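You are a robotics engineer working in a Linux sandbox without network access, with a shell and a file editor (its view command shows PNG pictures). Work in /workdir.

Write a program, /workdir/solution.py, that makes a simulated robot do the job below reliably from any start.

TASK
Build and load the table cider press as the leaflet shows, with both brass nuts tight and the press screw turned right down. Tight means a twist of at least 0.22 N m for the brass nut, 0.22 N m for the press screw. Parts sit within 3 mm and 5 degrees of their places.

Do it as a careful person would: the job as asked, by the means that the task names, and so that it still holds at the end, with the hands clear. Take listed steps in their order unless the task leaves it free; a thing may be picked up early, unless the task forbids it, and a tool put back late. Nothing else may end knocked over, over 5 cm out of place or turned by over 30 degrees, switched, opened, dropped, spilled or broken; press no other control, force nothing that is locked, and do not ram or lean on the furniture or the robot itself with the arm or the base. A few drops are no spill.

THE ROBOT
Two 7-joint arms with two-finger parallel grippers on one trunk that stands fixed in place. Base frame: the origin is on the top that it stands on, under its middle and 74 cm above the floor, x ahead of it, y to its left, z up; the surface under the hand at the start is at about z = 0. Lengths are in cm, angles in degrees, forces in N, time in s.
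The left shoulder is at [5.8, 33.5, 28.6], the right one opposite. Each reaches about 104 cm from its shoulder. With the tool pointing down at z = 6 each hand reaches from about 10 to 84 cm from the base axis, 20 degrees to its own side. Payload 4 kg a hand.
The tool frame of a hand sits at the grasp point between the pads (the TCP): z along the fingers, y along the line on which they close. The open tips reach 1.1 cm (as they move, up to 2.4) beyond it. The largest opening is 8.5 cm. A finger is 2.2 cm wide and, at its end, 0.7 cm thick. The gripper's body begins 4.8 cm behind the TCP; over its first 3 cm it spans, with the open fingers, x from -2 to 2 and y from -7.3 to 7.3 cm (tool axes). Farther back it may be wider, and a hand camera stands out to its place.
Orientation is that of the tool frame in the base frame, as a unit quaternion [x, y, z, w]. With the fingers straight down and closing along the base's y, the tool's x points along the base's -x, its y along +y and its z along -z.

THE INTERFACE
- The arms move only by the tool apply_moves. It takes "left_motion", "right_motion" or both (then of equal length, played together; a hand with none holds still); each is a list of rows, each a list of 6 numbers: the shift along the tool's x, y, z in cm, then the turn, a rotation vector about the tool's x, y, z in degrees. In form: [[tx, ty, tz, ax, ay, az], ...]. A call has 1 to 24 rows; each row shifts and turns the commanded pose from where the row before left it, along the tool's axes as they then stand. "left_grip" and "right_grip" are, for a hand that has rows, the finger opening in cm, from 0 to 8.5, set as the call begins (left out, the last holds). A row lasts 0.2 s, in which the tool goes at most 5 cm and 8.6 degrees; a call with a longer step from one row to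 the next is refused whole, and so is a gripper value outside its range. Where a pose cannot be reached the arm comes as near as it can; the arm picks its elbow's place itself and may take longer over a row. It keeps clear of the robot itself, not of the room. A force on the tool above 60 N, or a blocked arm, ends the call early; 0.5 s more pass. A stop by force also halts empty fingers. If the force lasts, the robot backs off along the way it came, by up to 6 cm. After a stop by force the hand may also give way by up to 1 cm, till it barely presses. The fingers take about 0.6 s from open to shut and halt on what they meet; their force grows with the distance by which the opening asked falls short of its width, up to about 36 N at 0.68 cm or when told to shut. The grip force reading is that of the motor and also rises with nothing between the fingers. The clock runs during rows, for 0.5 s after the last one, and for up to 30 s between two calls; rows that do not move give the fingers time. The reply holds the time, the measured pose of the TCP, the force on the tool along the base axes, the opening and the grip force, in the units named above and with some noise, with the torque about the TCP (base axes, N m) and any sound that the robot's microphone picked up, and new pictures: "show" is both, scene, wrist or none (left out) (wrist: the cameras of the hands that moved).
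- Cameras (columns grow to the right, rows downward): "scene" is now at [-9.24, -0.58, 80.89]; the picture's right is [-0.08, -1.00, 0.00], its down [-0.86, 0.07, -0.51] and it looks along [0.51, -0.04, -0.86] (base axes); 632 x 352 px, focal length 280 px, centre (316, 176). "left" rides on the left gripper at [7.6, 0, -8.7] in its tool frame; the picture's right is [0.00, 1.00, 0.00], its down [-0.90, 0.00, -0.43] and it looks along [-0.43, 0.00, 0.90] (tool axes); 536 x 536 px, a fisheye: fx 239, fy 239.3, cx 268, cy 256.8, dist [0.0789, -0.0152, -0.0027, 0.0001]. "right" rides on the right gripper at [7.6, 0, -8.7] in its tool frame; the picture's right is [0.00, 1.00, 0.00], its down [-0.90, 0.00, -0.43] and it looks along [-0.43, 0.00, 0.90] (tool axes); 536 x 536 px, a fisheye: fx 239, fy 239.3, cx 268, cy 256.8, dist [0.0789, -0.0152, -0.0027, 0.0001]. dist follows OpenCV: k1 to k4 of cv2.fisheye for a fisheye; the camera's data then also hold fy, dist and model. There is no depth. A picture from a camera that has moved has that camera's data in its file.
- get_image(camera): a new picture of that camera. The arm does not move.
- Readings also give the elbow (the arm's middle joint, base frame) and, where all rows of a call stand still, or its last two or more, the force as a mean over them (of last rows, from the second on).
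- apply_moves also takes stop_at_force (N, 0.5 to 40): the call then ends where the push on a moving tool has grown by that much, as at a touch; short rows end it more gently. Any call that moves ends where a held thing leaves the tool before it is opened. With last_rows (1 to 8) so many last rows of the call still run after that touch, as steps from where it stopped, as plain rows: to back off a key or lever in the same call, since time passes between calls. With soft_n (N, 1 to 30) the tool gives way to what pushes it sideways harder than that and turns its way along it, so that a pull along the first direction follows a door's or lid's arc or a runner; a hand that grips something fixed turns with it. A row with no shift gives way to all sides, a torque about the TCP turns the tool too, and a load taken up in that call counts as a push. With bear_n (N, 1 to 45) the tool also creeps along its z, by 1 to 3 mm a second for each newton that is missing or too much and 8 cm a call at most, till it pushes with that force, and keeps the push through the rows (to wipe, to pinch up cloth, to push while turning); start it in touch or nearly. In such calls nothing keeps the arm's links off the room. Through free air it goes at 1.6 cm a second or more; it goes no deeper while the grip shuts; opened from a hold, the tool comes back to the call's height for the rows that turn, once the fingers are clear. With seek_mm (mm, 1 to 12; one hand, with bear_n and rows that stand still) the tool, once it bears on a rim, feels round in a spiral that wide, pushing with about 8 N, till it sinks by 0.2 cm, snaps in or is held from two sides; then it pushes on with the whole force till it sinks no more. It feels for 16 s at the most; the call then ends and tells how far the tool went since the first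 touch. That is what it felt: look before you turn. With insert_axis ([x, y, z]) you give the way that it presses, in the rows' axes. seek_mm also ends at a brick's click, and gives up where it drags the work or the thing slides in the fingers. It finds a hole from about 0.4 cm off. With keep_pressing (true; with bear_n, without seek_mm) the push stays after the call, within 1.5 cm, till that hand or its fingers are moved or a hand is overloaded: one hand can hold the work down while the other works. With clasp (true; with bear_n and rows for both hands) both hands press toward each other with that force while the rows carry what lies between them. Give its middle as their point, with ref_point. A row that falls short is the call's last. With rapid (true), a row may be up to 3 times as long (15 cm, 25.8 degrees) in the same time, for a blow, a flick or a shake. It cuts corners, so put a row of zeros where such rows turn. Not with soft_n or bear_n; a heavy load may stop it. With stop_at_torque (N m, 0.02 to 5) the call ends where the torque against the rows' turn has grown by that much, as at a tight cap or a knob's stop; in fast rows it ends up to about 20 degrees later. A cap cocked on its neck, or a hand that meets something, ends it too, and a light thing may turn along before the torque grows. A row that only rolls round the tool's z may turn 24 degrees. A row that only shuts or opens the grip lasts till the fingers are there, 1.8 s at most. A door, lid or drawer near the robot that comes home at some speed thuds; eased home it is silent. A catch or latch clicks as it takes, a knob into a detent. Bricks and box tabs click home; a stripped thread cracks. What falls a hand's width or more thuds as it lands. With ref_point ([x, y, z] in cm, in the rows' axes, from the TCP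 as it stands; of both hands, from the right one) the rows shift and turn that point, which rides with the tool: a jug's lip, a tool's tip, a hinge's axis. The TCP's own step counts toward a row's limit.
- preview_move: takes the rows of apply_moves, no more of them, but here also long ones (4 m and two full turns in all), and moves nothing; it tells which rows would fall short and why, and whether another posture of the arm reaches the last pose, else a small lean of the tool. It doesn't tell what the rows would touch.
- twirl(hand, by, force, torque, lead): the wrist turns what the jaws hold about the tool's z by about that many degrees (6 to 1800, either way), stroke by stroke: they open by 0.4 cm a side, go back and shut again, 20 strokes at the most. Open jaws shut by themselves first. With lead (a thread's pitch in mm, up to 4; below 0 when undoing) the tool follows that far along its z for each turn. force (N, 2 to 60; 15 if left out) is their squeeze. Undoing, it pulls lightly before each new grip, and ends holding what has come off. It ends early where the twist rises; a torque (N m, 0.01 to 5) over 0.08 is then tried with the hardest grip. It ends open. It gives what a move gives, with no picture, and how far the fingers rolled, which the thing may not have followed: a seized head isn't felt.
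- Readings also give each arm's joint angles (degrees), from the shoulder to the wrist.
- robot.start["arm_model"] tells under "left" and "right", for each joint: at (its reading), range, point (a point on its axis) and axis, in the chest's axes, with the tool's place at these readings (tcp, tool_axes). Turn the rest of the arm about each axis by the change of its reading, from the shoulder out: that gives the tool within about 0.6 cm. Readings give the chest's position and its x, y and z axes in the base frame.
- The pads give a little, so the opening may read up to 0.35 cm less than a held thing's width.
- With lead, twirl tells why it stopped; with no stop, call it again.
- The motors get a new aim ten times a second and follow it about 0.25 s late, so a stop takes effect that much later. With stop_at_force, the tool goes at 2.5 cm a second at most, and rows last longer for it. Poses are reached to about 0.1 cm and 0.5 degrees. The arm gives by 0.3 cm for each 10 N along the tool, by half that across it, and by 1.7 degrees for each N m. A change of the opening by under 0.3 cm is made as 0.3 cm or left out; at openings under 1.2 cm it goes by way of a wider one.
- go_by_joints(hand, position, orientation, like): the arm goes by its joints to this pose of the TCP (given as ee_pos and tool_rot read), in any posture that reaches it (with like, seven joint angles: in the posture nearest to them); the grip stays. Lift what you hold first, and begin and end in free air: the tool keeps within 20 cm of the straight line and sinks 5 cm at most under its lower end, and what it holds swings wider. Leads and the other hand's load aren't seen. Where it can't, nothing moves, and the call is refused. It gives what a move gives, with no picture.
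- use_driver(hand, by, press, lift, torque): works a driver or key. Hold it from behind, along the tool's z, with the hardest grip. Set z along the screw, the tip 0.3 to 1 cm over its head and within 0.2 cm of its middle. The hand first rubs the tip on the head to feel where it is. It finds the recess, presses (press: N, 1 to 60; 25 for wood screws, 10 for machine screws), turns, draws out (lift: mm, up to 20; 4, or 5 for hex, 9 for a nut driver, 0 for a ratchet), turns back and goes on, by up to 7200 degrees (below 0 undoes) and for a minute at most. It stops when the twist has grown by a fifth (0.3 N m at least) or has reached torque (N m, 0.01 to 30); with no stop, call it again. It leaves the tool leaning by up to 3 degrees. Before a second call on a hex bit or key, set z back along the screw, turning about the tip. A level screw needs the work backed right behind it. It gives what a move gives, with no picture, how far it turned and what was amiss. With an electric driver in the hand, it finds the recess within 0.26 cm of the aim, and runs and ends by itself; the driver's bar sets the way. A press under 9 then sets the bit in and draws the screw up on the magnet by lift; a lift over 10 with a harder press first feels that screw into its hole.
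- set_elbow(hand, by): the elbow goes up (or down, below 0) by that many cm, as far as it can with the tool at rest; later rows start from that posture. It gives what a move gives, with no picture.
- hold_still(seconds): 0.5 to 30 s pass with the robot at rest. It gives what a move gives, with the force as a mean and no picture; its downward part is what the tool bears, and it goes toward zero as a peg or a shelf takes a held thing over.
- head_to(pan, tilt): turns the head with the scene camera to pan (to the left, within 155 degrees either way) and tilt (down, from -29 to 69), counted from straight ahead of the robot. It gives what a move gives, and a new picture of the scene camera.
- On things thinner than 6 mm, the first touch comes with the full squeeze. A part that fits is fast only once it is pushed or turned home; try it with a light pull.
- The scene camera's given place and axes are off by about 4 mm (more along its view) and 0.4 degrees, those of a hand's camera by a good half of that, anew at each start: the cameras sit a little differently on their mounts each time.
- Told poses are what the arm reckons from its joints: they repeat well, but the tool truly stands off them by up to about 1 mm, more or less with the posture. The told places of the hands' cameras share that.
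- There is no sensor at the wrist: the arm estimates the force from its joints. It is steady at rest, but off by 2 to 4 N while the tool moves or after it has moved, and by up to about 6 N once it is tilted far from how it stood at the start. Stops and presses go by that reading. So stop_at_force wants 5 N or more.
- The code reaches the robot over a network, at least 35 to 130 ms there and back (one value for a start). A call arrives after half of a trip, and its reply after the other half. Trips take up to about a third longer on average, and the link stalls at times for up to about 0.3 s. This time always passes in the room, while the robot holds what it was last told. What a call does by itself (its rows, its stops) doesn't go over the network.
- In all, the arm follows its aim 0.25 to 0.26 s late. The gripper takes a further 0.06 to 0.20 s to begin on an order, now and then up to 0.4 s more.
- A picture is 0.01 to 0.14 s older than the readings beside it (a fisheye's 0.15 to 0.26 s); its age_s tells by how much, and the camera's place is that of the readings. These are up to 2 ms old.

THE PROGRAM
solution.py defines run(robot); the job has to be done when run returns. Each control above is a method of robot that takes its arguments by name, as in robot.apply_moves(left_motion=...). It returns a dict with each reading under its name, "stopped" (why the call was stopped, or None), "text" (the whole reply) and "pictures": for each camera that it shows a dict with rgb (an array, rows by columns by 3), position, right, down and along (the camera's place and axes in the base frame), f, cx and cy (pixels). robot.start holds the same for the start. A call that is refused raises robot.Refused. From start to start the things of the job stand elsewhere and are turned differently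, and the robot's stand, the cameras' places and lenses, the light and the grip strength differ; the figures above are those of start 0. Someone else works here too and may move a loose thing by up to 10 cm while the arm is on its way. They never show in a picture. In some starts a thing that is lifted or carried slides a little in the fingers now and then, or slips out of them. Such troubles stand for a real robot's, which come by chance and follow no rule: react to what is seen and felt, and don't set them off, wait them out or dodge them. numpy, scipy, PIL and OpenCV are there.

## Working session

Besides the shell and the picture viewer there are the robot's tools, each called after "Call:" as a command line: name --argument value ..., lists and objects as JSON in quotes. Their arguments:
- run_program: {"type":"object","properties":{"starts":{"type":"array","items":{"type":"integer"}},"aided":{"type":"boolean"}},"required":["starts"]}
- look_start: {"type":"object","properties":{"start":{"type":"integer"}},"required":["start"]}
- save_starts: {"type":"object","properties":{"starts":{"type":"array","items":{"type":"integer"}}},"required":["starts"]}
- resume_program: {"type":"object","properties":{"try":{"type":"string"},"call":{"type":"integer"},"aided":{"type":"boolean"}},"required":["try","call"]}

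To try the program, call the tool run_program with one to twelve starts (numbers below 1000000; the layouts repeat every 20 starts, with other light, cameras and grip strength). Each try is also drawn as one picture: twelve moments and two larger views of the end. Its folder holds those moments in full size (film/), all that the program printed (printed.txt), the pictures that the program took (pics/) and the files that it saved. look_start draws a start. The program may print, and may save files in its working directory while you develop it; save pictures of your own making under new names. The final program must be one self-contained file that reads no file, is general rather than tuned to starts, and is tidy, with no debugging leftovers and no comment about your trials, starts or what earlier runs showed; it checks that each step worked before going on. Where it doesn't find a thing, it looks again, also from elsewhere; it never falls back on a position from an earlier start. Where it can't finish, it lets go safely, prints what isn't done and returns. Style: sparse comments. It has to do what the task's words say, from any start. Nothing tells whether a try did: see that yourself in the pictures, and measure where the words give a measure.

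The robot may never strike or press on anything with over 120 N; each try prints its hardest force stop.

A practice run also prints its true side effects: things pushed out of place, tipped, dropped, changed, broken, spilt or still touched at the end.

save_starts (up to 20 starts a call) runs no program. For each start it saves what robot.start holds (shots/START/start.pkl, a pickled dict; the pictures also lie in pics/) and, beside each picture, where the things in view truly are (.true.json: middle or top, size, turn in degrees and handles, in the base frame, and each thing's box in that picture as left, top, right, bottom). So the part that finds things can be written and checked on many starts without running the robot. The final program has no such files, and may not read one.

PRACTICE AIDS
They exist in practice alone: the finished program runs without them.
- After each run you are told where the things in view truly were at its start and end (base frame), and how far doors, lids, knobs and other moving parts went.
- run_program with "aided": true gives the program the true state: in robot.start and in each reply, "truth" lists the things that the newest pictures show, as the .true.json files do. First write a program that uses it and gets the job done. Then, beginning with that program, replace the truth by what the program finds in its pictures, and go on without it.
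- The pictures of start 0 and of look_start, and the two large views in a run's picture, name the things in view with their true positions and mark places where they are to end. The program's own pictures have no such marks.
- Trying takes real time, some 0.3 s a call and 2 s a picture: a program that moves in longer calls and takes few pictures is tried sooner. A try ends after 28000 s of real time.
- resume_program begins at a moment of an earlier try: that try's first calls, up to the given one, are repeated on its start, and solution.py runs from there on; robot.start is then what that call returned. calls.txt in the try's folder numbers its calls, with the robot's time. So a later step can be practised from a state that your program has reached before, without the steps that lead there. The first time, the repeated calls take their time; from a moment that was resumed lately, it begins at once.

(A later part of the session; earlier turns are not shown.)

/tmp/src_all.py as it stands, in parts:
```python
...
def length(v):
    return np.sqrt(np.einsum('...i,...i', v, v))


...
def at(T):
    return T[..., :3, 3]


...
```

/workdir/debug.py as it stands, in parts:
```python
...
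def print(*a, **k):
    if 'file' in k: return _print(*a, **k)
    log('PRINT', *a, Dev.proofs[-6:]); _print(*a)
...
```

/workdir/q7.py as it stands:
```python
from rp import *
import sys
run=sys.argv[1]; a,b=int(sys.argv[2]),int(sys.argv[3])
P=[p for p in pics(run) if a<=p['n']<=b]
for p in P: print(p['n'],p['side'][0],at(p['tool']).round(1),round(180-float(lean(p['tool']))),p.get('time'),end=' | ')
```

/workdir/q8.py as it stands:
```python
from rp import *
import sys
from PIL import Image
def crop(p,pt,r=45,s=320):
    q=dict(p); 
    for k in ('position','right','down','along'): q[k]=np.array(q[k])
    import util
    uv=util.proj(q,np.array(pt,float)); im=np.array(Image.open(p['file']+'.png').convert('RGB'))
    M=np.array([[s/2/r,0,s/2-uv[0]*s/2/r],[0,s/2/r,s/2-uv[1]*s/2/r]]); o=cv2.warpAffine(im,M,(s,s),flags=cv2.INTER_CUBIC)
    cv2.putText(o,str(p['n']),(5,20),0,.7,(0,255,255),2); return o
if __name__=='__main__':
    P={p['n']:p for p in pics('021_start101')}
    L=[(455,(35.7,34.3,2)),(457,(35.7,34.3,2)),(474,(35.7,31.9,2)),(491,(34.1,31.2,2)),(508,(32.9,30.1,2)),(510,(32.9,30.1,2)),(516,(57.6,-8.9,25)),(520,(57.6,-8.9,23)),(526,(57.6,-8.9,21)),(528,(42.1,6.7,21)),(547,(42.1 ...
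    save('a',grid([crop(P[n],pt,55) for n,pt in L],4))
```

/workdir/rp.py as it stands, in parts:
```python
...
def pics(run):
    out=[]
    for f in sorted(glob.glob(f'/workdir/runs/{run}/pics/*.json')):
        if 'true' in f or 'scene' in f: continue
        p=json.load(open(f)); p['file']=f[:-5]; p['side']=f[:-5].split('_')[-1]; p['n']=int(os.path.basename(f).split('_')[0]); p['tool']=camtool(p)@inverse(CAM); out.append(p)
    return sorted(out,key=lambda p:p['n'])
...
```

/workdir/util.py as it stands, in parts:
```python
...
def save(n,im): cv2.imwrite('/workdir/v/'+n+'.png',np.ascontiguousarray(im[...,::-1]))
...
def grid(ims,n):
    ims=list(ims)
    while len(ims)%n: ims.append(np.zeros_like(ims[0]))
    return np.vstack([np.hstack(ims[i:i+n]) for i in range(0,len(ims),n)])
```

```bash
cd /workdir; show(){ echo "== $1"; grep -v "set_elbow\|Not done" runs/023_start$1/log.txt | sed -n '/LAY\|NUTS/,$p' | sed -E "s/\('stave', [0-9.]+\),? ?//g; s/(stave|foot ring|top hoop|pulp bag|pressing plate) \[[^]]*\] [0-9.]+ [0-9]*; //g; s/\('s nut', ([0-9.]+)\)/n\1/g; s/\('ollar', ([0-9.None]+)\)/c\1/g; s/stopped in row.*//" | cut -c1-${2:-170}; }; show 101; show 89; show 103 | grep -v "sight\|confirm"; show 78| grep -v "sight\|confirm"; show 105| grep -v "sight\|confirm"; show 108| grep -v "sight\|confirm"; for s in 75 110; do grep "RING est\|DRAG\|true staves\|TRUED" runs/023_start$s/log.txt | cut -c1-140; done
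```

```text
== 101
[109 225] LAY 90 None
[109 225] LAY 0 None
[109 225] NUTS
[109 225] BRING brass nut
[109 225]  plan
[109 225] FREE brass nut
[147 329] REVIEW (array([48, -2]), 58) missing ['screw holder'] brass nut [37.7 28.7  2.1] 0.76 ; brass nut [35.4 33.9  2.1] 0.77 ; press screw [46.4 22.9  5.8] 0.50 ;
[147 329] PRINT Trying again: no way to take the brass nut where it was [('screw', 0.5), n0.79, n0.71]
[147 329] BRING brass nut
[147 329]  plan
[147 329] FREE brass nut
[184 424] REVIEW (array([48, -2]), 58) missing ['screw holder'] brass nut [37.6 28.7  2.1] 0.76 ; brass nut [35.4 33.9  2.1] 0.77 ; press screw [46.4 22.9  5.8] 0.50 ;
[184 424] PRINT Trying again: no way to take the brass nut where it was [('screw', 0.5), n0.7, n0.66]
[184 424] BRING brass nut
[184 424]  plan
[184 424] FREE brass nut
[224 525] REVIEW (array([48, -2]), 58) missing ['screw holder'] brass nut [37.7 28.7  2.1] 0.76 ; brass nut [35.4 33.9  2.1] 0.77 ; press screw [46.3 22.9  5.8] 0.50 ;
[224 525] PRINT Trying again: no way to take the brass nut where it was [('screw', 0.5), n0.81, n0.72]
[224 525] BRING brass nut
[224 525]  plan
[224 525] FREE brass nut
[267 631] REVIEW (array([48, -2]), 58) missing ['screw holder'] brass nut [37.7 28.7  2.1] 0.76 ; brass nut [35.4 33.9  2.1] 0.77 ; press screw [46.3 23.   5.8] 0.50 ;
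[267 631] PRINT Stopping: no way to take the brass nut where it was [('screw', 0.53), n0.8, n0.73]
[269 638] END real 1319.92 pics 104
== 89
[97 216] LAY 90 (np.float64(22.672824491187), 3.2, np.float64(36.0), array([61.12, -2.47,  2.69]))
[100 226]  confirm [ 0.02 -0.01  0.  ] [n0.65, n0.68, n0.64, n0.34, n0.36, cNone, c0.11, ('screw', 0.49)] 
[102 230]  confirm [ 0. -0. -0.] [n0.64, n0.66, n0.65, n0.45, n0.25, c0.44, c0.11, ('screw', 0.54)] 
[106 237]  picked 3.39
[109 245]  sight hold [0. 0. 0.] [-0.  0.  0.] seat [0. 0. 0.] [0.66, 0.71, 0.66, 0.4, 0.08, 0.7, 0.65, 0.46, 0.39, 0.68, 0.05, 0.03, 0.03, 0.07, 0.02, 0.02, 0.02, 0.07, 
[112 249]  sight hold [-0.  0. -0.] [0. 0. 0.] seat [0. 0. 0.] [0.69, 0.71, 0.59, 0.39, 0.1, 0.7, 0.62, 0.46, 0.31, 0.64, 0.08, 0.06, 0.05, 0.07, 0.02, 0.02, 0.02, 0.07, 
[115 253]  release at [ 0.09 -0.08  0.1 ] F [1.6, 2.4, 3.2]
[118 257]  seated [ 0.02 -0.01  0.  ] [n0.4] 
[118 257] LAY 180 None
[118 257] NUTS
[118 257] BRING brass nut
[118 257]  plan left 6.02 [61.14 -2.48  2.69] w 3.2 tilt 45.0 45.0 to [ 50.4  -15.79  20.78] 
[120 260]  confirm [-0.01 -0.05 -0.  ] [n0.38, n0.38, n0.21, c0.46, c0.09, ('p bag', 0.64)] 
[120 260]  plan left 5.97 [61.13 -2.54  2.69] w 3.2 tilt 36.0 54.0 to [ 50.4  -15.79  20.78] 
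[122 264]  confirm [ 0.01 -0.03 -0.  ] [n0.52, n0.51, n0.41, n0.34, n0.3, c0.53, c0.07, ('p bag', 0.54)] 
[126 271]  picked 3.39
[129 278]  sight hold [-0.  0.  0.] [0. 0. 0.] seat [ 0.09 -0.21  0.  ] [0.67, 0.04, 0.17, 0.13, 0.18, 0.56, 0.15, 0.17, 0.23, 0.65, 0.03, 0.25, 0.23, 0.61, 0.56, 0.37, 0
[132 282]  sight hold [-0.  0.  0.] [-0.  0.  0.] seat [ 0.02 -0.   -0.  ] [0.73, 0.1, 0.15, 0.06, 0.22, 0.04, 0.16, 0.07, 0.19, 0.69, 0.06, 0.26, 0.19, 0.67, 0.58, 0.41,
[135 286]  release at [0.07 0.05 0.08] F [-1.0, -1.8, 1.2]
[138 290]  seated [0.15 0.02 0.  ] [n0.43] 
[138 290] BRING brass nut
[138 290]  plan
[138 290] FREE brass nut
[177 384] REVIEW (array([48, -2]), 58) missing [] brass nut [28.3 26.8  2.1] 0.67 ; press screw [41.8 22.   3.1] 0.53 74;
[177 384] PRINT Trying again: no way to take the brass nut where it was [('screw', 0.56), n0.71, ('asher', 0.21)]
[177 384] BRING brass nut
[177 384]  plan
[177 384] FREE brass nut
[218 482] REVIEW (array([48, -2]), 58) missing [] brass nut [28.2 26.9  2.1] 0.67 ; press screw [41.7 22.2  3.1] 0.53 74;
[218 482] PRINT Trying again: no way to take the brass nut where it was [('screw', 0.65), n0.74]
[218 482] BRING brass nut
[218 482]  plan
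[218 482] FREE brass nut
[259 573]  track base [ 42.77  -8.29   1.2    0.     0.   134.61] moved [ 0.02 -0.09  0.  ] score 0.49 base [ 42.77  -8.29   1.2    0.     0.   134.61]
[259 573] REVIEW (array([48, -2]), 58) missing [] brass nut [28.3 26.8  2.1] 0.67 ; press screw [41.7 22.   3. ] 0.53 74;
[259 573] PRINT Trying again: no way to take the brass nut where it was [('screw', 0.59), n0.71]
[259 573] BRING brass nut
[259 573]  plan
[259 573] FREE brass nut
[298 668] REVIEW (array([48, -2]), 58) missing [] brass nut [28.2 26.9  2.1] 0.67 ; press screw [41.7 22.2  3. ] 0.53 74;
[298 668] PRINT Stopping: no way to take the brass nut where it was [('screw', 0.65), n0.75]
[299 674] END real 1354.02 pics 113
== 103
[98 226] LAY 90 (np.float64(23.052177873193994), 3.2, np.float64(36.0), array([61.12, -2.31,  2.69]))
[107 248]  picked 3.41
[116 263]  release at [0.1  0.02 0.02] F [-1.2, 0.1, 3.3]
[123 274]  seated [0.07 0.1  0.  ] [n0.39, n0.51] 
[123 274] LAY 180 None
[123 274] NUTS
[123 274] BRING brass nut
[123 274]  plan right 2.17 [30.23 27.56  2.08] w 2.93 tilt 0.0 0.0 to [35.06 -0.34 20.78] 
[126 286]  plan right 0.88 [30.46 27.5   2.08] w 2.93 tilt 0.0 0.0 to [35.06 -0.34 20.78] 
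[132 296]  picked 2.91
[140 309]  release at [-0.02  0.07  0.01] F [-2.9, 2.6, 5.3]
[143 313]  seated [0.01 0.07 0.  ] [n0.7] 
[143 313] BRING brass nut
[143 313]  plan left 7.17 [61.19 -2.21  2.69] w 3.2 tilt 45.0 45.0 to [ 50.72 -15.96  20.78] 
[147 326]  plan left 5.96 [61.2  -2.23  2.69] w 3.2 tilt 36.0 54.0 to [ 50.72 -15.96  20.78] 
[153 336]  picked 3.41
[162 352]  release at [0.02 0.02 0.1 ] F [1.4, -0.4, 3.4]
[165 356]  seated [ 0.    0.01 -0.  ] [n0.7] 
[165 356] TIGHTEN brass nut [35.06 -0.25 19.9   0.   -0.   -0.58]
[169 370]  track brass nut [35.   -0.24 19.94  0.   -0.   -0.7 ] moved [-0.06  0.    0.04] score 0.67 base [ 42.8   -8.11   1.2    0.    -0.   134.84]
[174 379] TIGHTEN brass nut [ 50.6  -15.77  19.9    0.    -0.     0.33]
[180 394]  track brass nut [ 50.63 -15.94  19.98   0.    -0.    -1.36] moved [ 0.03 -0.17  0.08] score 0.68 base [ 42.81  -8.02   1.2   -0.    -0.   135.1 ]
[185 404] END
== 78
[107 234] LAY 90 (np.float64(21.724563710990108), 3.2, np.float64(45.0), array([64.75,  1.16,  2.69]))
[117 255]  picked 3.41
[126 271]  release at [0.07 0.05 0.  ] F [1.4, 0.1, 5.3]
[129 275]  seated [-0.06  0.01  0.  ] [n0.4] 
[129 275] LAY 180 None
[129 275] NUTS
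[129 275] BRING brass nut
[129 275]  plan right 2.19 [29.1  30.74  2.08] w 2.93 tilt 0.0 0.0 to [ 54.17 -12.36  20.78] 
[132 287]  plan right 1.11 [29.16 30.79  2.08] w 2.93 tilt 0.0 0.0 to [ 54.17 -12.36  20.78] 
[138 298]  picked 2.96
[146 312]  release at [ 0.   -0.08 -0.  ] F [-0.4, -2.1, 2.4]
[149 316]  seated [-0.03 -0.09  0.  ] [n0.75] 
[149 316] BRING brass nut
[149 316]  plan left 7.31 [64.69  1.17  2.69] w 3.2 tilt 45.0 45.0 to [38.53  3.19 20.78] 
[152 324]  plan left 6.18 [64.9   1.21  2.69] w 3.2 tilt 45.0 45.0 to [38.53  3.19 20.78] 
[158 335]  picked 3.41
[168 352]    call apply_moves {'stop_at_force': 6.5} [37.25  3.13 22.17] F [1.9, -0.5, 1.0] T [0.01, 0.19, 0.21] o 3.41 j7 -117.8 
[168 352]  release at [0.   0.03 0.11] F [1.9, -0.5, 1.0]
[171 356]  seated [-0.03 -0.01  0.  ] [n0.8] 
[171 356] TIGHTEN brass nut [ 54.1  -12.45  19.9    0.    -0.     0.89]
[178 374]  track brass nut [ 54.12 -12.33  20.01   0.    -0.    -0.82] moved [0.02 0.12 0.11] score 0.73 base [ 46.31  -4.62   1.2   -0.    -0.   135.31]
[183 383] TIGHTEN brass nut [ 38.5    3.2   19.9   -0.    -0.   150.07]
[187 393]  track brass nut [ 38.52   3.19  20.01  -0.    -0.   149.88] moved [ 0.02 -0.02  0.11] score 0.65 base [ 46.32  -4.55   1.2   -0.    -0.   135.1 ]
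[192 402] END
== 105
[108 226] LAY 90 None
[108 226] LAY 0 (np.float64(3.800213726264078), 2.93, np.float64(12.0), array([48.54, 10.25,  2.08]))
[116 242]  picked 3.0
[124 254]  release at [-0.01  0.04  0.06] F [-1.1, -1.3, 1.5]
[127 258]  seated [0.09 0.08 0.  ] [n0.54] 
[127 258] LAY 90 (np.float64(21.072519231048343), 3.2, np.float64(36.0), array([48.39, 10.41,  2.69]))
[135 276]  picked 3.41
[144 290]  release at [ 0.04  0.03 -0.02] F [-1.3, -3.0, 5.5]
[147 293]  seated [0.05 0.03 0.  ] [n0.44] 
[147 293] LAY 180 None
[147 293] NUTS
[147 293] BRING brass nut
[147 293]  plan right 2.68 [33.32 21.83  2.08] w 2.93 tilt 12.0 12.0 to [35.06 -0.18 20.78] 
[150 301]  plan right 2.41 [33.21 21.92  2.08] w 2.93 tilt 12.0 12.0 to [35.06 -0.18 20.78] 
[156 311]  picked 2.96
[164 322]    call apply_moves {'stop_at_force': 6.5} [34.7  -0.71 24.11] F [-0.5, -2.1, -0.8] T [0.6, -0.32, -0.06] o 2.96 j7 25.1 
[165 325]    call apply_moves {'stop_at_force': 6.5} [34.73 -0.71 22.65] F [-0.1, -1.0, 1.3] T [0.51, -0.01, 0.09] o 2.96 j7 27.1 
[165 325]  release at [0.02 0.05 0.05] F [-0.1, -1.0, 1.3]
[168 328]  seated [-0.01  0.01  0.  ] [n0.67] 
[168 328] BRING brass nut
[168 328]  plan right 6.38 [48.45 10.44  2.69] w 3.2 tilt 36.0 54.0 to [ 50.47 -15.97  20.78] 
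[170 332]  plan right 6.1 [48.38 10.43  2.69] w 3.2 tilt 36.0 54.0 to [ 50.47 -15.97  20.78] 
[176 343]  picked 3.41
[185 358]    call apply_moves {'stop_at_force': 6.5} [ 49.15 -15.61  22.02] F [0.5, -1.2, 2.0] T [-0.12, 0.16, 0.4] o 3.41 j7 36.2 
[185 358]  release at [-0.06 -0.06  0.08] F [0.5, -1.2, 2.0]
[192 370]  seated [-0.01 -0.03  0.  ] [n0.25, n0.56] 
[192 370] TIGHTEN brass nut [34.96 -0.37 19.9   0.   -0.    0.52]
[197 385]  track brass nut [34.89 -0.39 19.86  0.   -0.    0.11] moved [-0.07 -0.02 -0.04] score 0.71 base [ 42.76  -8.15   1.2   -0.    -0.   135.08]
[202 393] TIGHTEN brass nut [ 50.43 -15.97  19.9    0.    -0.    15.11]
[206 405]  track brass nut [ 50.47 -15.91  19.88   0.    -0.    14.75] moved [ 0.04  0.07 -0.02] score 0.64 base [ 42.64  -8.18   1.2   -0.    -0.   135.12]
[211 414] END
== 108
[98 203] LAY 90 None
[98 203] LAY 0 (np.float64(2.4959147300661226), 2.93, np.float64(9.79468950390583e-10), array([48.5 , 10.25,  2.08]))
[106 220]  picked 2.96
[114 232]  release at [ 0.05 -0.01 -0.01] F [-0.2, 0.4, 2.0]
[117 235]  seated [0.05 0.01 0.  ] [n0.8] 
[117 235] LAY 90 (np.float64(20.799233015359846), 3.2, np.float64(45.0), array([61.38, -2.64,  2.69]))
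[126 253]  picked 3.4
[134 265]  release at [0.03 0.05 0.08] F [-4.9, -1.4, 3.0]
[137 269]  seated [0.1  0.06 0.  ] [n0.6] 
[137 269] LAY 180 None
[137 269] NUTS
[137 269] BRING brass nut
[137 269]  plan right 3.67 [27.22 29.44  2.1 ] w 3.2 tilt 0.96 0.24 to [35.   -0.27 20.78] 
[139 274]  plan right 3.44 [27.32 29.41  2.08] w 3.2 tilt 0.0 0.0 to [35.   -0.27 20.78] 
[145 284]  picked 3.4
[153 296]  release at [-0.03  0.05  0.09] F [-1.3, -0.7, 5.4]
[156 300]  seated [-0.01  0.07  0.  ] [n0.66] 
[156 300] BRING brass nut
[156 300]  plan right 6.39 [61.49 -2.58  2.69] w 3.2 tilt 45.0 45.0 to [ 50.6  -16.05  20.78] 
[158 304]  plan right 6.3 [61.46 -2.47  2.69] w 3.2 tilt 45.0 45.0 to [ 50.6  -16.05  20.78] 
[164 314]  picked 3.4
[172 328]    call apply_moves {'stop_at_force': 6.5} [ 49.85 -17.06  22.33] F [-0.5, 0.1, -2.1] T [0.21, -0.2, -0.15] o 3.4 j7 119.6 
[173 329]    call apply_moves {'stop_at_force': 6.5} [ 49.85 -17.05  22.33] F [-0.2, -0.1, -1.7] T [0.26, -0.17, -0.14] o 3.4 j7 118.4 
[173 329]  release at [ 0.03 -0.02  0.17] F [-0.2, -0.1, -1.7]
[176 333]  seated [ 0.   -0.06  0.  ] [n0.87] 
[176 333] TIGHTEN brass nut [34.96 -0.25 19.9  -0.   -0.    0.07]
[180 344]  track brass nut [35.03 -0.4  19.98 -0.   -0.    0.49] moved [ 0.07 -0.14  0.08] score 0.69 base [ 42.71  -8.13   1.2   -0.     0.   134.76]
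[185 352] TIGHTEN brass nut [ 50.52 -16.09  19.9   -0.    -0.   -30.42]
[190 365]  track brass nut [ 50.55 -15.95  19.98  -0.    -0.   -30.31] moved [0.03 0.14 0.08] score 0.65 base [ 42.76  -8.23   1.2   -0.     0.   134.77]
[195 373] END
[278 522] RING est [-0.34 -0.67] 0.83 base [ 42.81  -8.17   1.2    0.     0.   135.27]
[278 522]    true staves vs est base [ 0.03 -1.18  0.7 ] each [1.4 1.7 0.7 2.4 0.7 1.5 1.8 0.3 1.6 1.7]
[278 522] TRUED
[278 522] RING est [-0.34 -0.67] 0.83 base [ 42.81  -8.17   1.2    0.     0.   135.27]
[278 522]    true staves vs est base [ 0.03 -1.18  0.7 ] each [1.4 1.7 0.7 2.4 0.7 1.5 1.8 0.3 1.6 1.7]
[278 522] DRAG right [ 37.08 -11.21   8.6 ] [ 0.28 -0.53  0.  ]
[285 538] RING est [-3.21  0.23] 0.83 base [ 42.81  -8.17   1.2    0.     0.   135.27]
[285 538]    true staves vs est base [ 0.03 -1.18  0.7 ] each [1.4 1.7 0.7 2.4 0.7 1.5 1.8 0.3 1.6 1.7]
[285 538] DRAG right [45.9  -2.42  8.6 ] [-0.53  0.28  0.  ]
[296 555] RING est [0.38 0.86] 2.82 base [ 42.83  -8.14   1.2    0.     0.   135.21]
[296 555]    true staves vs est base [0.7  0.77 2.49] each [3.1 2.2 2.9 2.2 3.8 2.1 2.6 4.1 2.4 4.4]
[296 555] DRAG right [41.41 -1.78  8.6 ] [ 0.41  0.09 -0.  ]
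[307 577] RING est [-0.77 -0.01] 3.56 base [ 42.83  -8.15   1.2    0.     0.   135.24]
[307 577]    true staves vs est base [-0.31 -0.08  3.37] each [3.9 3.7 4.5 4.1 2.8 4.1 3.6 3.8 4.9 3.4]
[307 577] DRAG right [ 37.24 -11.54   8.6 ] [-0.25  0.41 -0.  ]
[318 599] RING est [ 0.84 -0.23] 2.25 base [ 42.83  -8.15   1.2    0.     0.   135.25]
[318 599]    true staves vs est base [ 1.17 -0.4   2.22] each [3.9 1.5 1.9 2.6 2.8 3.5 3.6 2.7 0.4 4. ]
[318 599] DRAG right [48.55 -4.79  8.6 ] [ 0.17 -0.3  -0.  ]
[329 619] RING est [-0.14 -0.05] 1.38 base [ 42.85  -8.16   1.2    0.     0.   135.27]
[329 619]    true staves vs est base [ 0.46 -0.36  1.39] each [1.3 1.3 1.5 2.  1.9 2.1 2.6 1.8 0.3 2. ]
[329 619] TRUED
[351 662] RING est [-0.14 -0.05] 1.38 base [ 42.85  -8.07   1.2    0.     0.   135.45]
[351 662]    true staves vs est base [-0.14  0.24  1.21] each [0.3 1.6 2.1 1.7 1.7 1.1 1.6 2.1 0.8 1.2]
[272 549] RING est [-0.44 -0.87] 0.21 base [ 49.9   -1.07   1.2    0.     0.   134.87]
[272 549]    true staves vs est base [ 0.22 -0.94  0.63] each [1.  0.3 1.6 0.5 1.9 1.  2.1 1.2 0.4 1.5]
[272 549] TRUED
[272 549] RING est [-0.44 -0.87] 0.21 base [ 49.9   -1.07   1.2    0.     0.   134.87]
[272 549]    true staves vs est base [ 0.22 -0.94  0.63] each [1.  0.3 1.6 0.5 1.9 1.  2.1 1.2 0.4 1.5]
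[272 549] DRAG left [55.83  2.02  8.6 ] [ 0.28 -0.53 -0.  ]
[279 564] RING est [-3.3   0.02] 0.21 base [ 49.9   -1.07   1.2    0.     0.   134.87]
[279 564]    true staves vs est base [ 0.22 -0.94  0.63] each [1.  0.3 1.6 0.5 1.9 1.  2.1 1.2 0.4 1.5]
[279 564] DRAG left [51.38 -7.81  8.6 ] [-0.59 -0.13  0.  ]
[291 585] RING est [-0.54  0.95] -2.27 base [ 49.95  -1.03   1.2    0.     0.   134.89]
[291 585]    true staves vs est base [ 0.13  1.53 -1.78] each [2.  0.9 4.2 1.2 2.6 1.5 4.  2.4 0.6 3.6]
[291 585] DRAG left [56.41 -2.43  8.6 ] [ 0.08  0.36 -0.  ]
[302 605] RING est [ 0.26 -0.12] -1.46 base [ 49.9   -1.06   1.2    0.     0.   134.88]
[302 605]    true staves vs est base [ 0.55 -0.28 -0.93] each [1.8 1.1 0.9 1.8 0.3 0.9 1.4 2.3 1.  0.2]
[302 605] DRAG left [43.89 -3.73  8.6 ] [ 0.08 -0.18 -0.  ]
[313 625] RING est [-0.23 -0.2 ] -0.69 base [ 49.9   -1.08   1.2    0.    -0.   134.86]
[313 625]    true staves vs est base [ 0.14 -0.49 -0.41] each [0.4 1.4 0.6 1.4 0.2 0.9 1.1 0.6 1.2 0.3]
[313 625] TRUED
[338 679] RING est [-0.23 -0.2 ] -0.69 base [ 49.79  -1.13   1.2    0.    -0.   135.  ]
[338 679]    true staves vs est base [-0.37 -1.37 -0.56] each [1.  1.6 0.5 2.7 1.4 2.2 0.9 1.1 2.4 1.1]
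```

```bash
cd /workdir; OMP_NUM_THREADS=1 python3 q7.py 023_start86 135 175; echo; ls runs/023_start86/*.pkl | tr '\n' ' '; cat src/30_vision.py | sed -n 1,215p
```

```text
135 r [35.  -0.5 25. ] 0 None | 141 r [35.  -0.5 27.4] 0 None | 146 l [37.7 22.8 17.6] 12 None | 149 l [43.  27.5  8. ] 53 None | 155 l [52.  39.6 22.2] 0 None | 157 l [35.7 40.  22.3] 0 None | 160 l [40.  26.3 22.3] 0 None | 162 l [52.9 26.9 22.2] 0 None | 164 l [34.4 12.5 18.1] 38 None | 167 l [37.  19.6 22.3] 0 None | 169 l [48.4 14.  22.3] 0 None | 171 l [42.7  2.6 22.3] 0 None | 173 l [31.4  8.2 22.3] 0 None | 
runs/023_start86/final.pkl runs/023_start86/state104.pkl runs/023_start86/state115.pkl runs/023_start86/state133.pkl runs/023_start86/state143.pkl runs/023_start86/state182.pkl runs/023_start86/state232.pkl runs/023_start86/state242.pkl runs/023_start86/state281.pkl runs/023_start86/state38.pkl runs/023_start86/state46.pkl runs/023_start86/state57.pkl runs/023_start86/state65.pkl runs/023_start86/state76.pkl runs/023_start86/state84.pkl runs/023_start86/state95.pkl 
# ---------------------------------------------------------------- pictures

TONES = {  # ranges of log(red / green), log(green / blue) and log(brightness)
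    'red': [(0.5, 3), (-0.3, 0.6), (3, 6)],
    'black': [(-0.15, 0.25), (-0.15, 0.25), (0, 4.5)],
    'wood': [(0.17, 0.6), (0.28, 0.8), (4, 5.4)],
    'pale': [(0, 0.31), (0.19, 0.6), (4.7, 6)],
    'teal': [(-0.3, -0.04), (-0.15, 0.2), (4.3, 5.5)],
    'brass': [(-0.02, 0.65), (0.65, 2), (3.3, 6)],
    'steel': [(-0.02, 0.28), (-0.1, 0.33), (3, 6)],
    'white': [(-0.03, 0.15), (-0.1, 0.15), (5, 6)],
}


def likeness(rgb, colour):
    r, g, b = np.moveaxis(np.log(rgb.clip(0) + 10), -1, 0)
    miss, glare = 0, (rgb[..., 1] - 235).clip(0) / 30
    for tone, (low, high), slack in zip((r - g, g - b, (r + g + b) / 3), TONES[colour], (0.035, 0.05 + glare, 0.2)):
        miss = miss + ((tone - tone.clip(low, high)) / slack) ** 2
    return np.exp(-miss / 2)


def edge_field(rgb, faint):
    """Edge strength from 0 to 1 as a complex number whose angle is twice that of the gradient."""
    light = cv2.blur(rgb.mean(-1), (5, 5)) + 40
    slope = (cv2.Scharr(rgb, -1, 1, 0) + 1j * cv2.Scharr(rgb, -1, 0, 1)) / (32 * light[..., None])
    return ((slope ** 2).sum(-1) / ((abs(slope) ** 2).sum(-1) + faint ** 2)).astype(np.complex64)


def sample(image, uv, how=cv2.INTER_LINEAR):
    flat = np.nan_to_num(uv).reshape(-1, 2).astype(np.float32)
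    grid = np.resize(flat, (len(flat) // 512 + 1, 512, 2))
    return cv2.remap(image, grid, None, how).reshape(-1, *image.shape[2:])[:len(flat)].reshape(
        uv.shape[:-1] + image.shape[2:])


class View:
    """A picture. For a hand's camera, mount is that hand's correction of the camera's place, shared by its views."""

    def __init__(self, picture, mount=None, tool=None, opening=0):
        u, _, v = np.linalg.svd(np.column_stack([picture[k] for k in ('right', 'down', 'along')]))
        self.told = pose(picture['position'], Rotation.from_matrix(u @ v).as_rotvec(degrees=True))
        self.mount = np.zeros(6) if mount is None else mount
        self.focal = picture['f'] + 1j * picture.get('fy', picture['f'])
        self.centre, self.bulge = picture['cx'] + 1j * picture['cy'], picture.get('dist')
        self.rgb = cv2.GaussianBlur(np.asarray(picture['rgb'], np.float32), (0, 0), 0.6)
        self.field = edge_field(cv2.GaussianBlur(self.rgb, (0, 0), 0.7), 0.03).view(np.float32).reshape(
            *self.rgb.shape[:2], 2)
        clear = np.ones(self.rgb.shape[:2], np.uint8)
        if tool is not None:
            middle = round(picture['cx']), round(picture['cy'])
            clear = cv2.circle(0 * clear, middle, round(1.14 * picture['f']), 1, -1)
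            for corners in finger_outlines(opening):
                cv2.fillConvexPoly(clear, cv2.convexHull(self.project(carry(tool, corners)).astype(np.int32)), 0)
        self.clear = cv2.erode(clear, np.ones((7, 7), np.uint8), borderValue=0)
        self.strange = np.ones_like(clear)

    @property
    def frame(self):
        return self.told @ pose(self.mount[:3], self.mount[3:])

    def project(self, points):
        frame = self.frame
        x, y, z = np.moveaxis((points - at(frame)) @ frame[:3, :3], -1, 0)
        scale = 1 / np.maximum(z, 1e-3)
        if self.bulge is not None:
            out = np.hypot(x, y) + 1e-9
            angle = np.arctan2(out, z)
            scale = angle * np.polyval([*self.bulge[::-1], 1], angle * angle) / out
        return np.stack([x * scale * self.focal.real + self.centre.real,
                         y * scale * self.focal.imag + self.centre.imag], -1)

    def shows(self, uv):
        return sample(self.clear, uv, cv2.INTER_NEAREST) > 0

    def trace(self, shape, T):
        """Edge points of a shape at one pose or many, their pixels, their normals there, and which are in view."""
        points, directions, facing = shape.seen_from(carry(inverse(T), at(self.frame)[None])[..., 0, :])
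        uv = self.project(carry(T, points))
        along = self.project(carry(T, points + 0.02 * directions)) - uv
        return points, uv, unit(along[..., ::-1] * [1, -1]), facing & self.shows(uv)

    def open_edges(self, thing, solids):
        points, uv, normals, seen = self.trace(thing.shape, thing.T)
        seen[seen] = ~solids.hides(carry(thing.T, points[seen]), at(self.frame))
        return points[seen], uv[seen], normals[seen], seen

    def explain(self, things):
        """Strikes out the edges that known things account for."""
        solids = Solids(things)
        self.strange[:] = 1
        for thing in things:
            if isinstance(thing.shape, Shape):
                points, uv, normals, _ = self.open_edges(thing, solids)
                half = 0.5 * thing.shape.gap * self.focal.real / length(carry(thing.T, points) - at(self.frame))
                along = normals[:, ::-1] * [1, -1] * half[:, None]
                cv2.polylines(self.strange, np.int32(np.stack([uv - along, uv + along], 1).round()), False, 0, 2)

    def stain(self, colour, things):
        """Where the picture has a colour; little of it counts on known things that have it too."""
        tint = likeness(self.rgb, colour).astype(np.float32)
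        cover = np.ones_like(tint)
        for thing in things:
            if isinstance(thing.shape, Shape) and colour in thing.shape.colours:
                corners = carry(thing.T, thing.shape.patches[thing.shape.colours == colour, 0])
                outline = cv2.convexHull(self.project(corners).clip(-5000, 5000).astype(np.int32))
                cv2.fillConvexPoly(cover, outline, 0.2)
        return tint * cv2.erode(cover, np.ones((5, 5)))

    def merit(self, shape, T, opened):
        _, uv, normals, seen = self.trace(shape, T)
        field = sample(self.field, uv).view(np.complex64)[..., 0]
        return ((field * (normals @ [1, -1j]) ** 2).real * (seen & opened)).sum(-1)

    def tints(self, thing, solids):
        """How well the thing's open upper faces have their colours."""
        points, normals = carry(thing.T, thing.shape.patches[:, 0]), thing.shape.patches[:, 1] @ thing.T[:3, :3].T
        uv, eye = self.project(points), at(self.frame)
        facing = ((unit(eye - points) * normals).sum(-1) > 0.3) & (normals[:, 2] > 0.5)
        seen = facing & self.shows(uv) & ~solids.hides(points, eye)
        rgb, colours = sample(self.rgb, uv[seen]), thing.shape.colours[seen]
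        return [likeness(rgb[colours == colour], colour) for colour in set(colours)]

    def nearest_edges(self, uv, normals, reach):
        """Offset in pixels along each normal to the best edge within reach, and that edge's strength from 0 to 1."""
        steps = np.arange(-reach - 1.5, reach + 1.6, 0.5)
        line = uv[:, None] + steps[:, None] * normals[:, None]
        sides = [sample(self.rgb, line + k * normals[:, None, ::-1] * [1, -1], cv2.INTER_CUBIC) for k in (-1, 0, 1)]
        profile = sum(sides) / 3
        slope = length(profile[:, 2:] - profile[:, :-2])
        askew = length(sides[2] - sides[0])[:, 2:-2] / 2
        peak = (slope[:, 1:-1] >= slope[:, 2:]) & (slope[:, 1:-1] > slope[:, :-2]) & (slope[:, 1:-1] > 1.5 * askew)
        merit = peak * np.sqrt(slope[:, 1:-1]) * np.exp(-0.5 * (steps[2:-2] / reach) ** 2)
        i, j = np.arange(len(uv)), merit.argmax(1)
        a, b, c = slope[i, j], slope[i, j + 1], slope[i, j + 2]
        contrast = (b / (profile[i, j + 2].mean(-1) + 40)) ** 2 * peak[i, j]
        return steps[j + 2] + (0.25 * (a - c) / np.minimum(a - 2 * b + c, -1e-6)).clip(-0.5, 0.5), \
            contrast / (contrast + 0.045 ** 2)


def about(T, pivot, x):
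    """A pose changed by shifts and turns in a pivot's frame."""
    return pivot @ pose(x[..., :3], x[..., 3:]) @ inverse(pivot) @ T


def climb(merit, T, pivot, spread, tries):
    """The best pose by some merit, among random shifts and turns within a spread that narrows."""
    random, best = np.random.default_rng(1), np.zeros((1, 6))
    for share, count in ((1, tries), (0.3, tries // 2), (0.1, tries // 4)):
        x = np.vstack([best, best[np.arange(count) % len(best)] + random.uniform(-share, share, (count, 6)) * spread])
        best = x[np.argsort(-merit(about(T, pivot, x)))[:8]]
    return about(T, pivot, best[0])


def search(thing, views, others, spread, pivot=None, tries=1000, riders=()):
    """Moves the thing to where its edges, and those of the others that ride on it, lie best."""
    solids, back = Solids(others + [thing]), inverse(thing.T)
    shown = [(view, part.shape, back @ part.T, view.open_edges(part, solids)[3])
             for view in views for part in (thing, *riders)]
    thing.T = climb(lambda T: sum(view.merit(shape, T @ local, opened) for view, shape, local, opened in shown),
                    thing.T, pose(thing.middle) if pivot is None else pivot, spread, tries)


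def fit(thing, views, others, spread, pivot=None, reaches=(3, 2, 1.5, 1), calibrate=False, riders=()):
    """Draws the thing's edges onto those in the pictures; spread tells how far it may be from where it is now.
    With calibrate, the mount of the views is corrected too."""
    pivot = pose(thing.middle) if pivot is None else pivot
    start, x = thing.T, np.r_[np.zeros(6), views[0].mount]
    stiffness = 1 / np.r_[np.maximum(spread, 1e-4), [0.25 if calibrate else 1e-4] * 6] ** 2
    for reach in reaches:
        solids = Solids(others + [thing])
        slopes, offsets, weights = [], [], []
        for view, part in itertools.product(views, (thing, *riders)):
            points, uv, normals, _ = view.open_edges(part, solids)
            points = carry(part.T, points)
            offset, strength = view.nearest_edges(uv, normals, reach)
            pull = np.stack([((view.project(points + 0.01 * e) - uv) * normals).sum(-1) for e in np.eye(3)], -1) / 0.01
            slopes.append(np.hstack([sign * slope @ T[:3, :3] for sign, T in ((1, pivot), (-1, view.frame))
                                     for slope in (pull, np.radians(np.cross(points - at(T), pull)))]))
            offsets.append(offset)
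            weights.append(strength)
        J, offset, strength = np.vstack(slopes), np.concatenate(offsets), np.concatenate(weights)
        known = x * np.repeat([1, calibrate], 6)
        step = np.zeros(12)
        for tolerance in (1.5, 0.7, 0.4, 0.3):
            weight = strength / (1 + ((offset - J @ step) / (tolerance * reach)) ** 2) ** 2
            step = np.linalg.solve(J.T * weight @ J + np.diag(stiffness), J.T * weight @ offset - stiffness * known)
        x += step
        thing.T = about(start, pivot, x[:6])
        if calibrate:
            views[0].mount[:] = x[6:]


def proof(thing, views, others, new=False):
    """How well the pictures bear out the thing, from 0 to 1, or None if they show too little of it.
    Edges of all directions have to be there, and for a new thing known edges count for less."""
    solids = Solids(others + [thing])
    scores, counts, tints = [], [], [[0.5]]
    for view in views:
        _, uv, normals, _ = view.open_edges(thing, solids)
        offset, strength = view.nearest_edges(uv, normals, 1.5)
        one, other = [sample(view.rgb, uv + (offset[:, None] + side) * normals) for side in (-2.5, 2.5)]
        step = (length(one - other) / ((one + other).mean(-1) / 2 + 40)) ** 2
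        found = np.sqrt(strength) * step / (step + 0.1 ** 2) * np.exp(-(offset / 1.2) ** 4)
        if new:
            found *= 0.4 + 0.6 * sample(view.strange, uv + offset[:, None] * normals, cv2.INTER_NEAREST)
        weights = (normals @ heading(np.arange(0, 180, 15))[:, :2].T) ** 6
        mean = found.sum() / (len(found) + 1)
        scores.append(np.sqrt(mean * ((found @ weights + 2 * mean) / (weights.sum(0) + 2)).min()))
        counts.append(len(found))
        tints += view.tints(thing, solids)
    if sum(counts) < 0.09 * len(thing.shape.edges) * (len(views) if new else 1):
        return None
    return np.average(scores, weights=counts) * np.interp(np.concatenate(tints).mean(), [0, 0.5], [0.3, 1])
```

View /workdir/runs/023_start86/film.png

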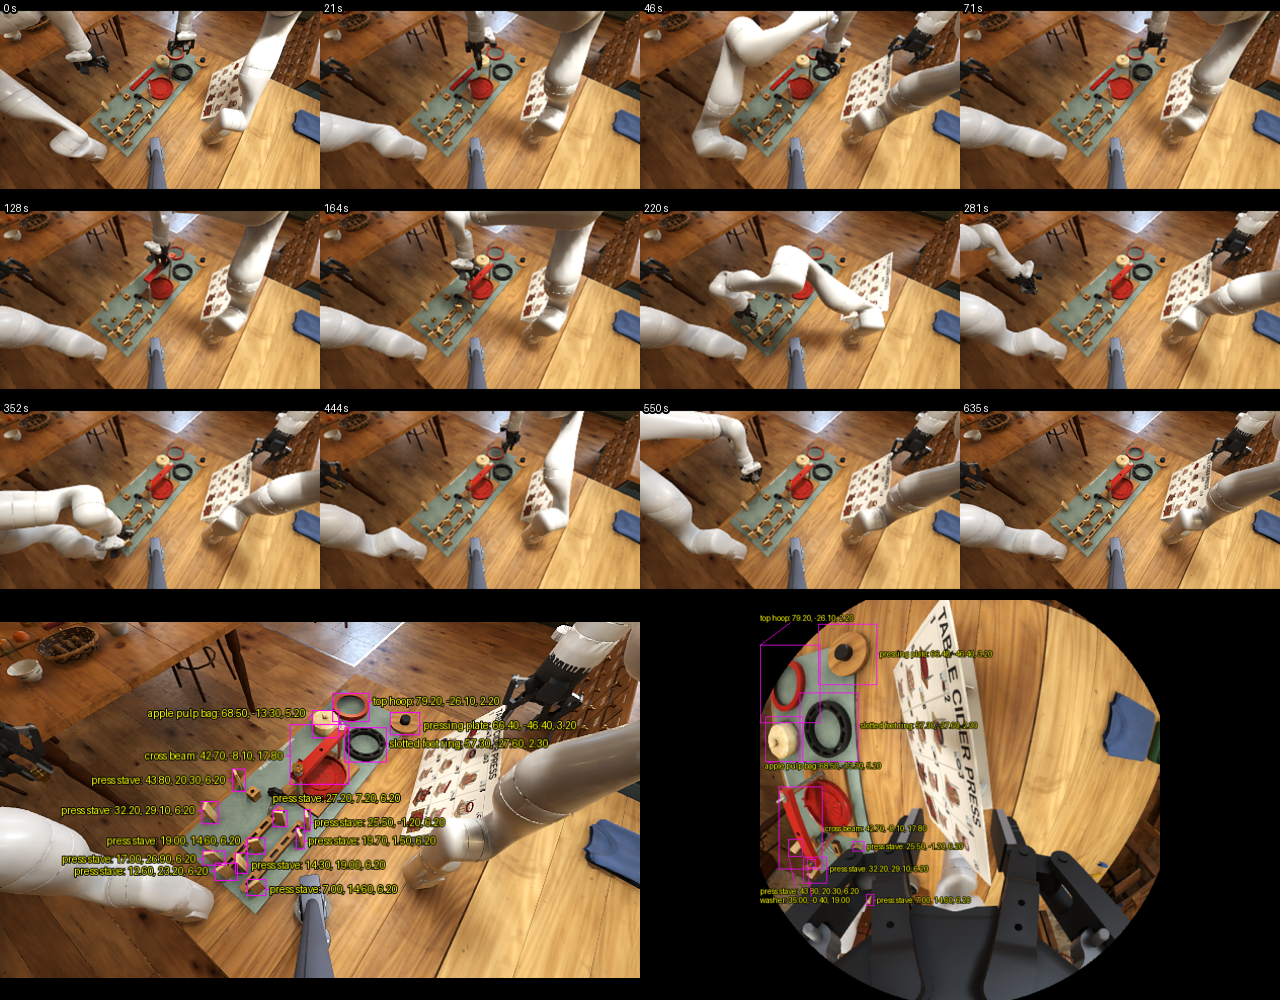

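```bash
cd /workdir; cat > s8.py <<'EOF'
from rp import *
from q8 import crop
ims=[]
for run,ns in (('023_start86',(146,149)),('022_start86',(148,151,175,177)),('023_start106',None),('023_start26',None)):
    P={p['n']:p for p in pics(run)}
    if ns is None: ns=[n for n,p in P.items() if n>130 and length(at(p['tool'])[:2]-[42.6,26.5])<8 and at(p['tool'])[2]<20][:3]
    print(run,ns)
    for n in ns:
        if n in P: ims.append(crop(P[n],(42.7,26.45,1.5),45 if at(P[n]['tool'])[2]>12 else 60))
P={p['n']:p for p in pics('023_start86')}
ims.append(crop(P[155],at(P[155]['tool']),110))
save('a',grid(ims,4))
EOF
OMP_NUM_THREADS=1 python3 s8.py; grep "^\[12[1-7]" runs/023_start86/log.txt | cut -c1-250
```

```text
023_start86 (146, 149)
022_start86 (148, 151, 175, 177)
023_start106 [152, 164, 166]
023_start26 [150, 153, 155]
[121 267]  confirm [ 0.03  0.02 -0.  ] [('s nut', 0.31), ('s nut', 0.29), ('s nut', 0.26), ('s nut', 0.25), ('s nut', 0.21), ('ollar', 0.37), ('ollar', None), ('stave', 0.65), ('stave', 0.47)] 
[125 274] PRINT Trying again: the brass nut slipped out [('s nut', 0.25), ('s nut', 0.21), ('ollar', 0.37), ('ollar', None), ('stave', 0.65), ('stave', 0.47)]
```

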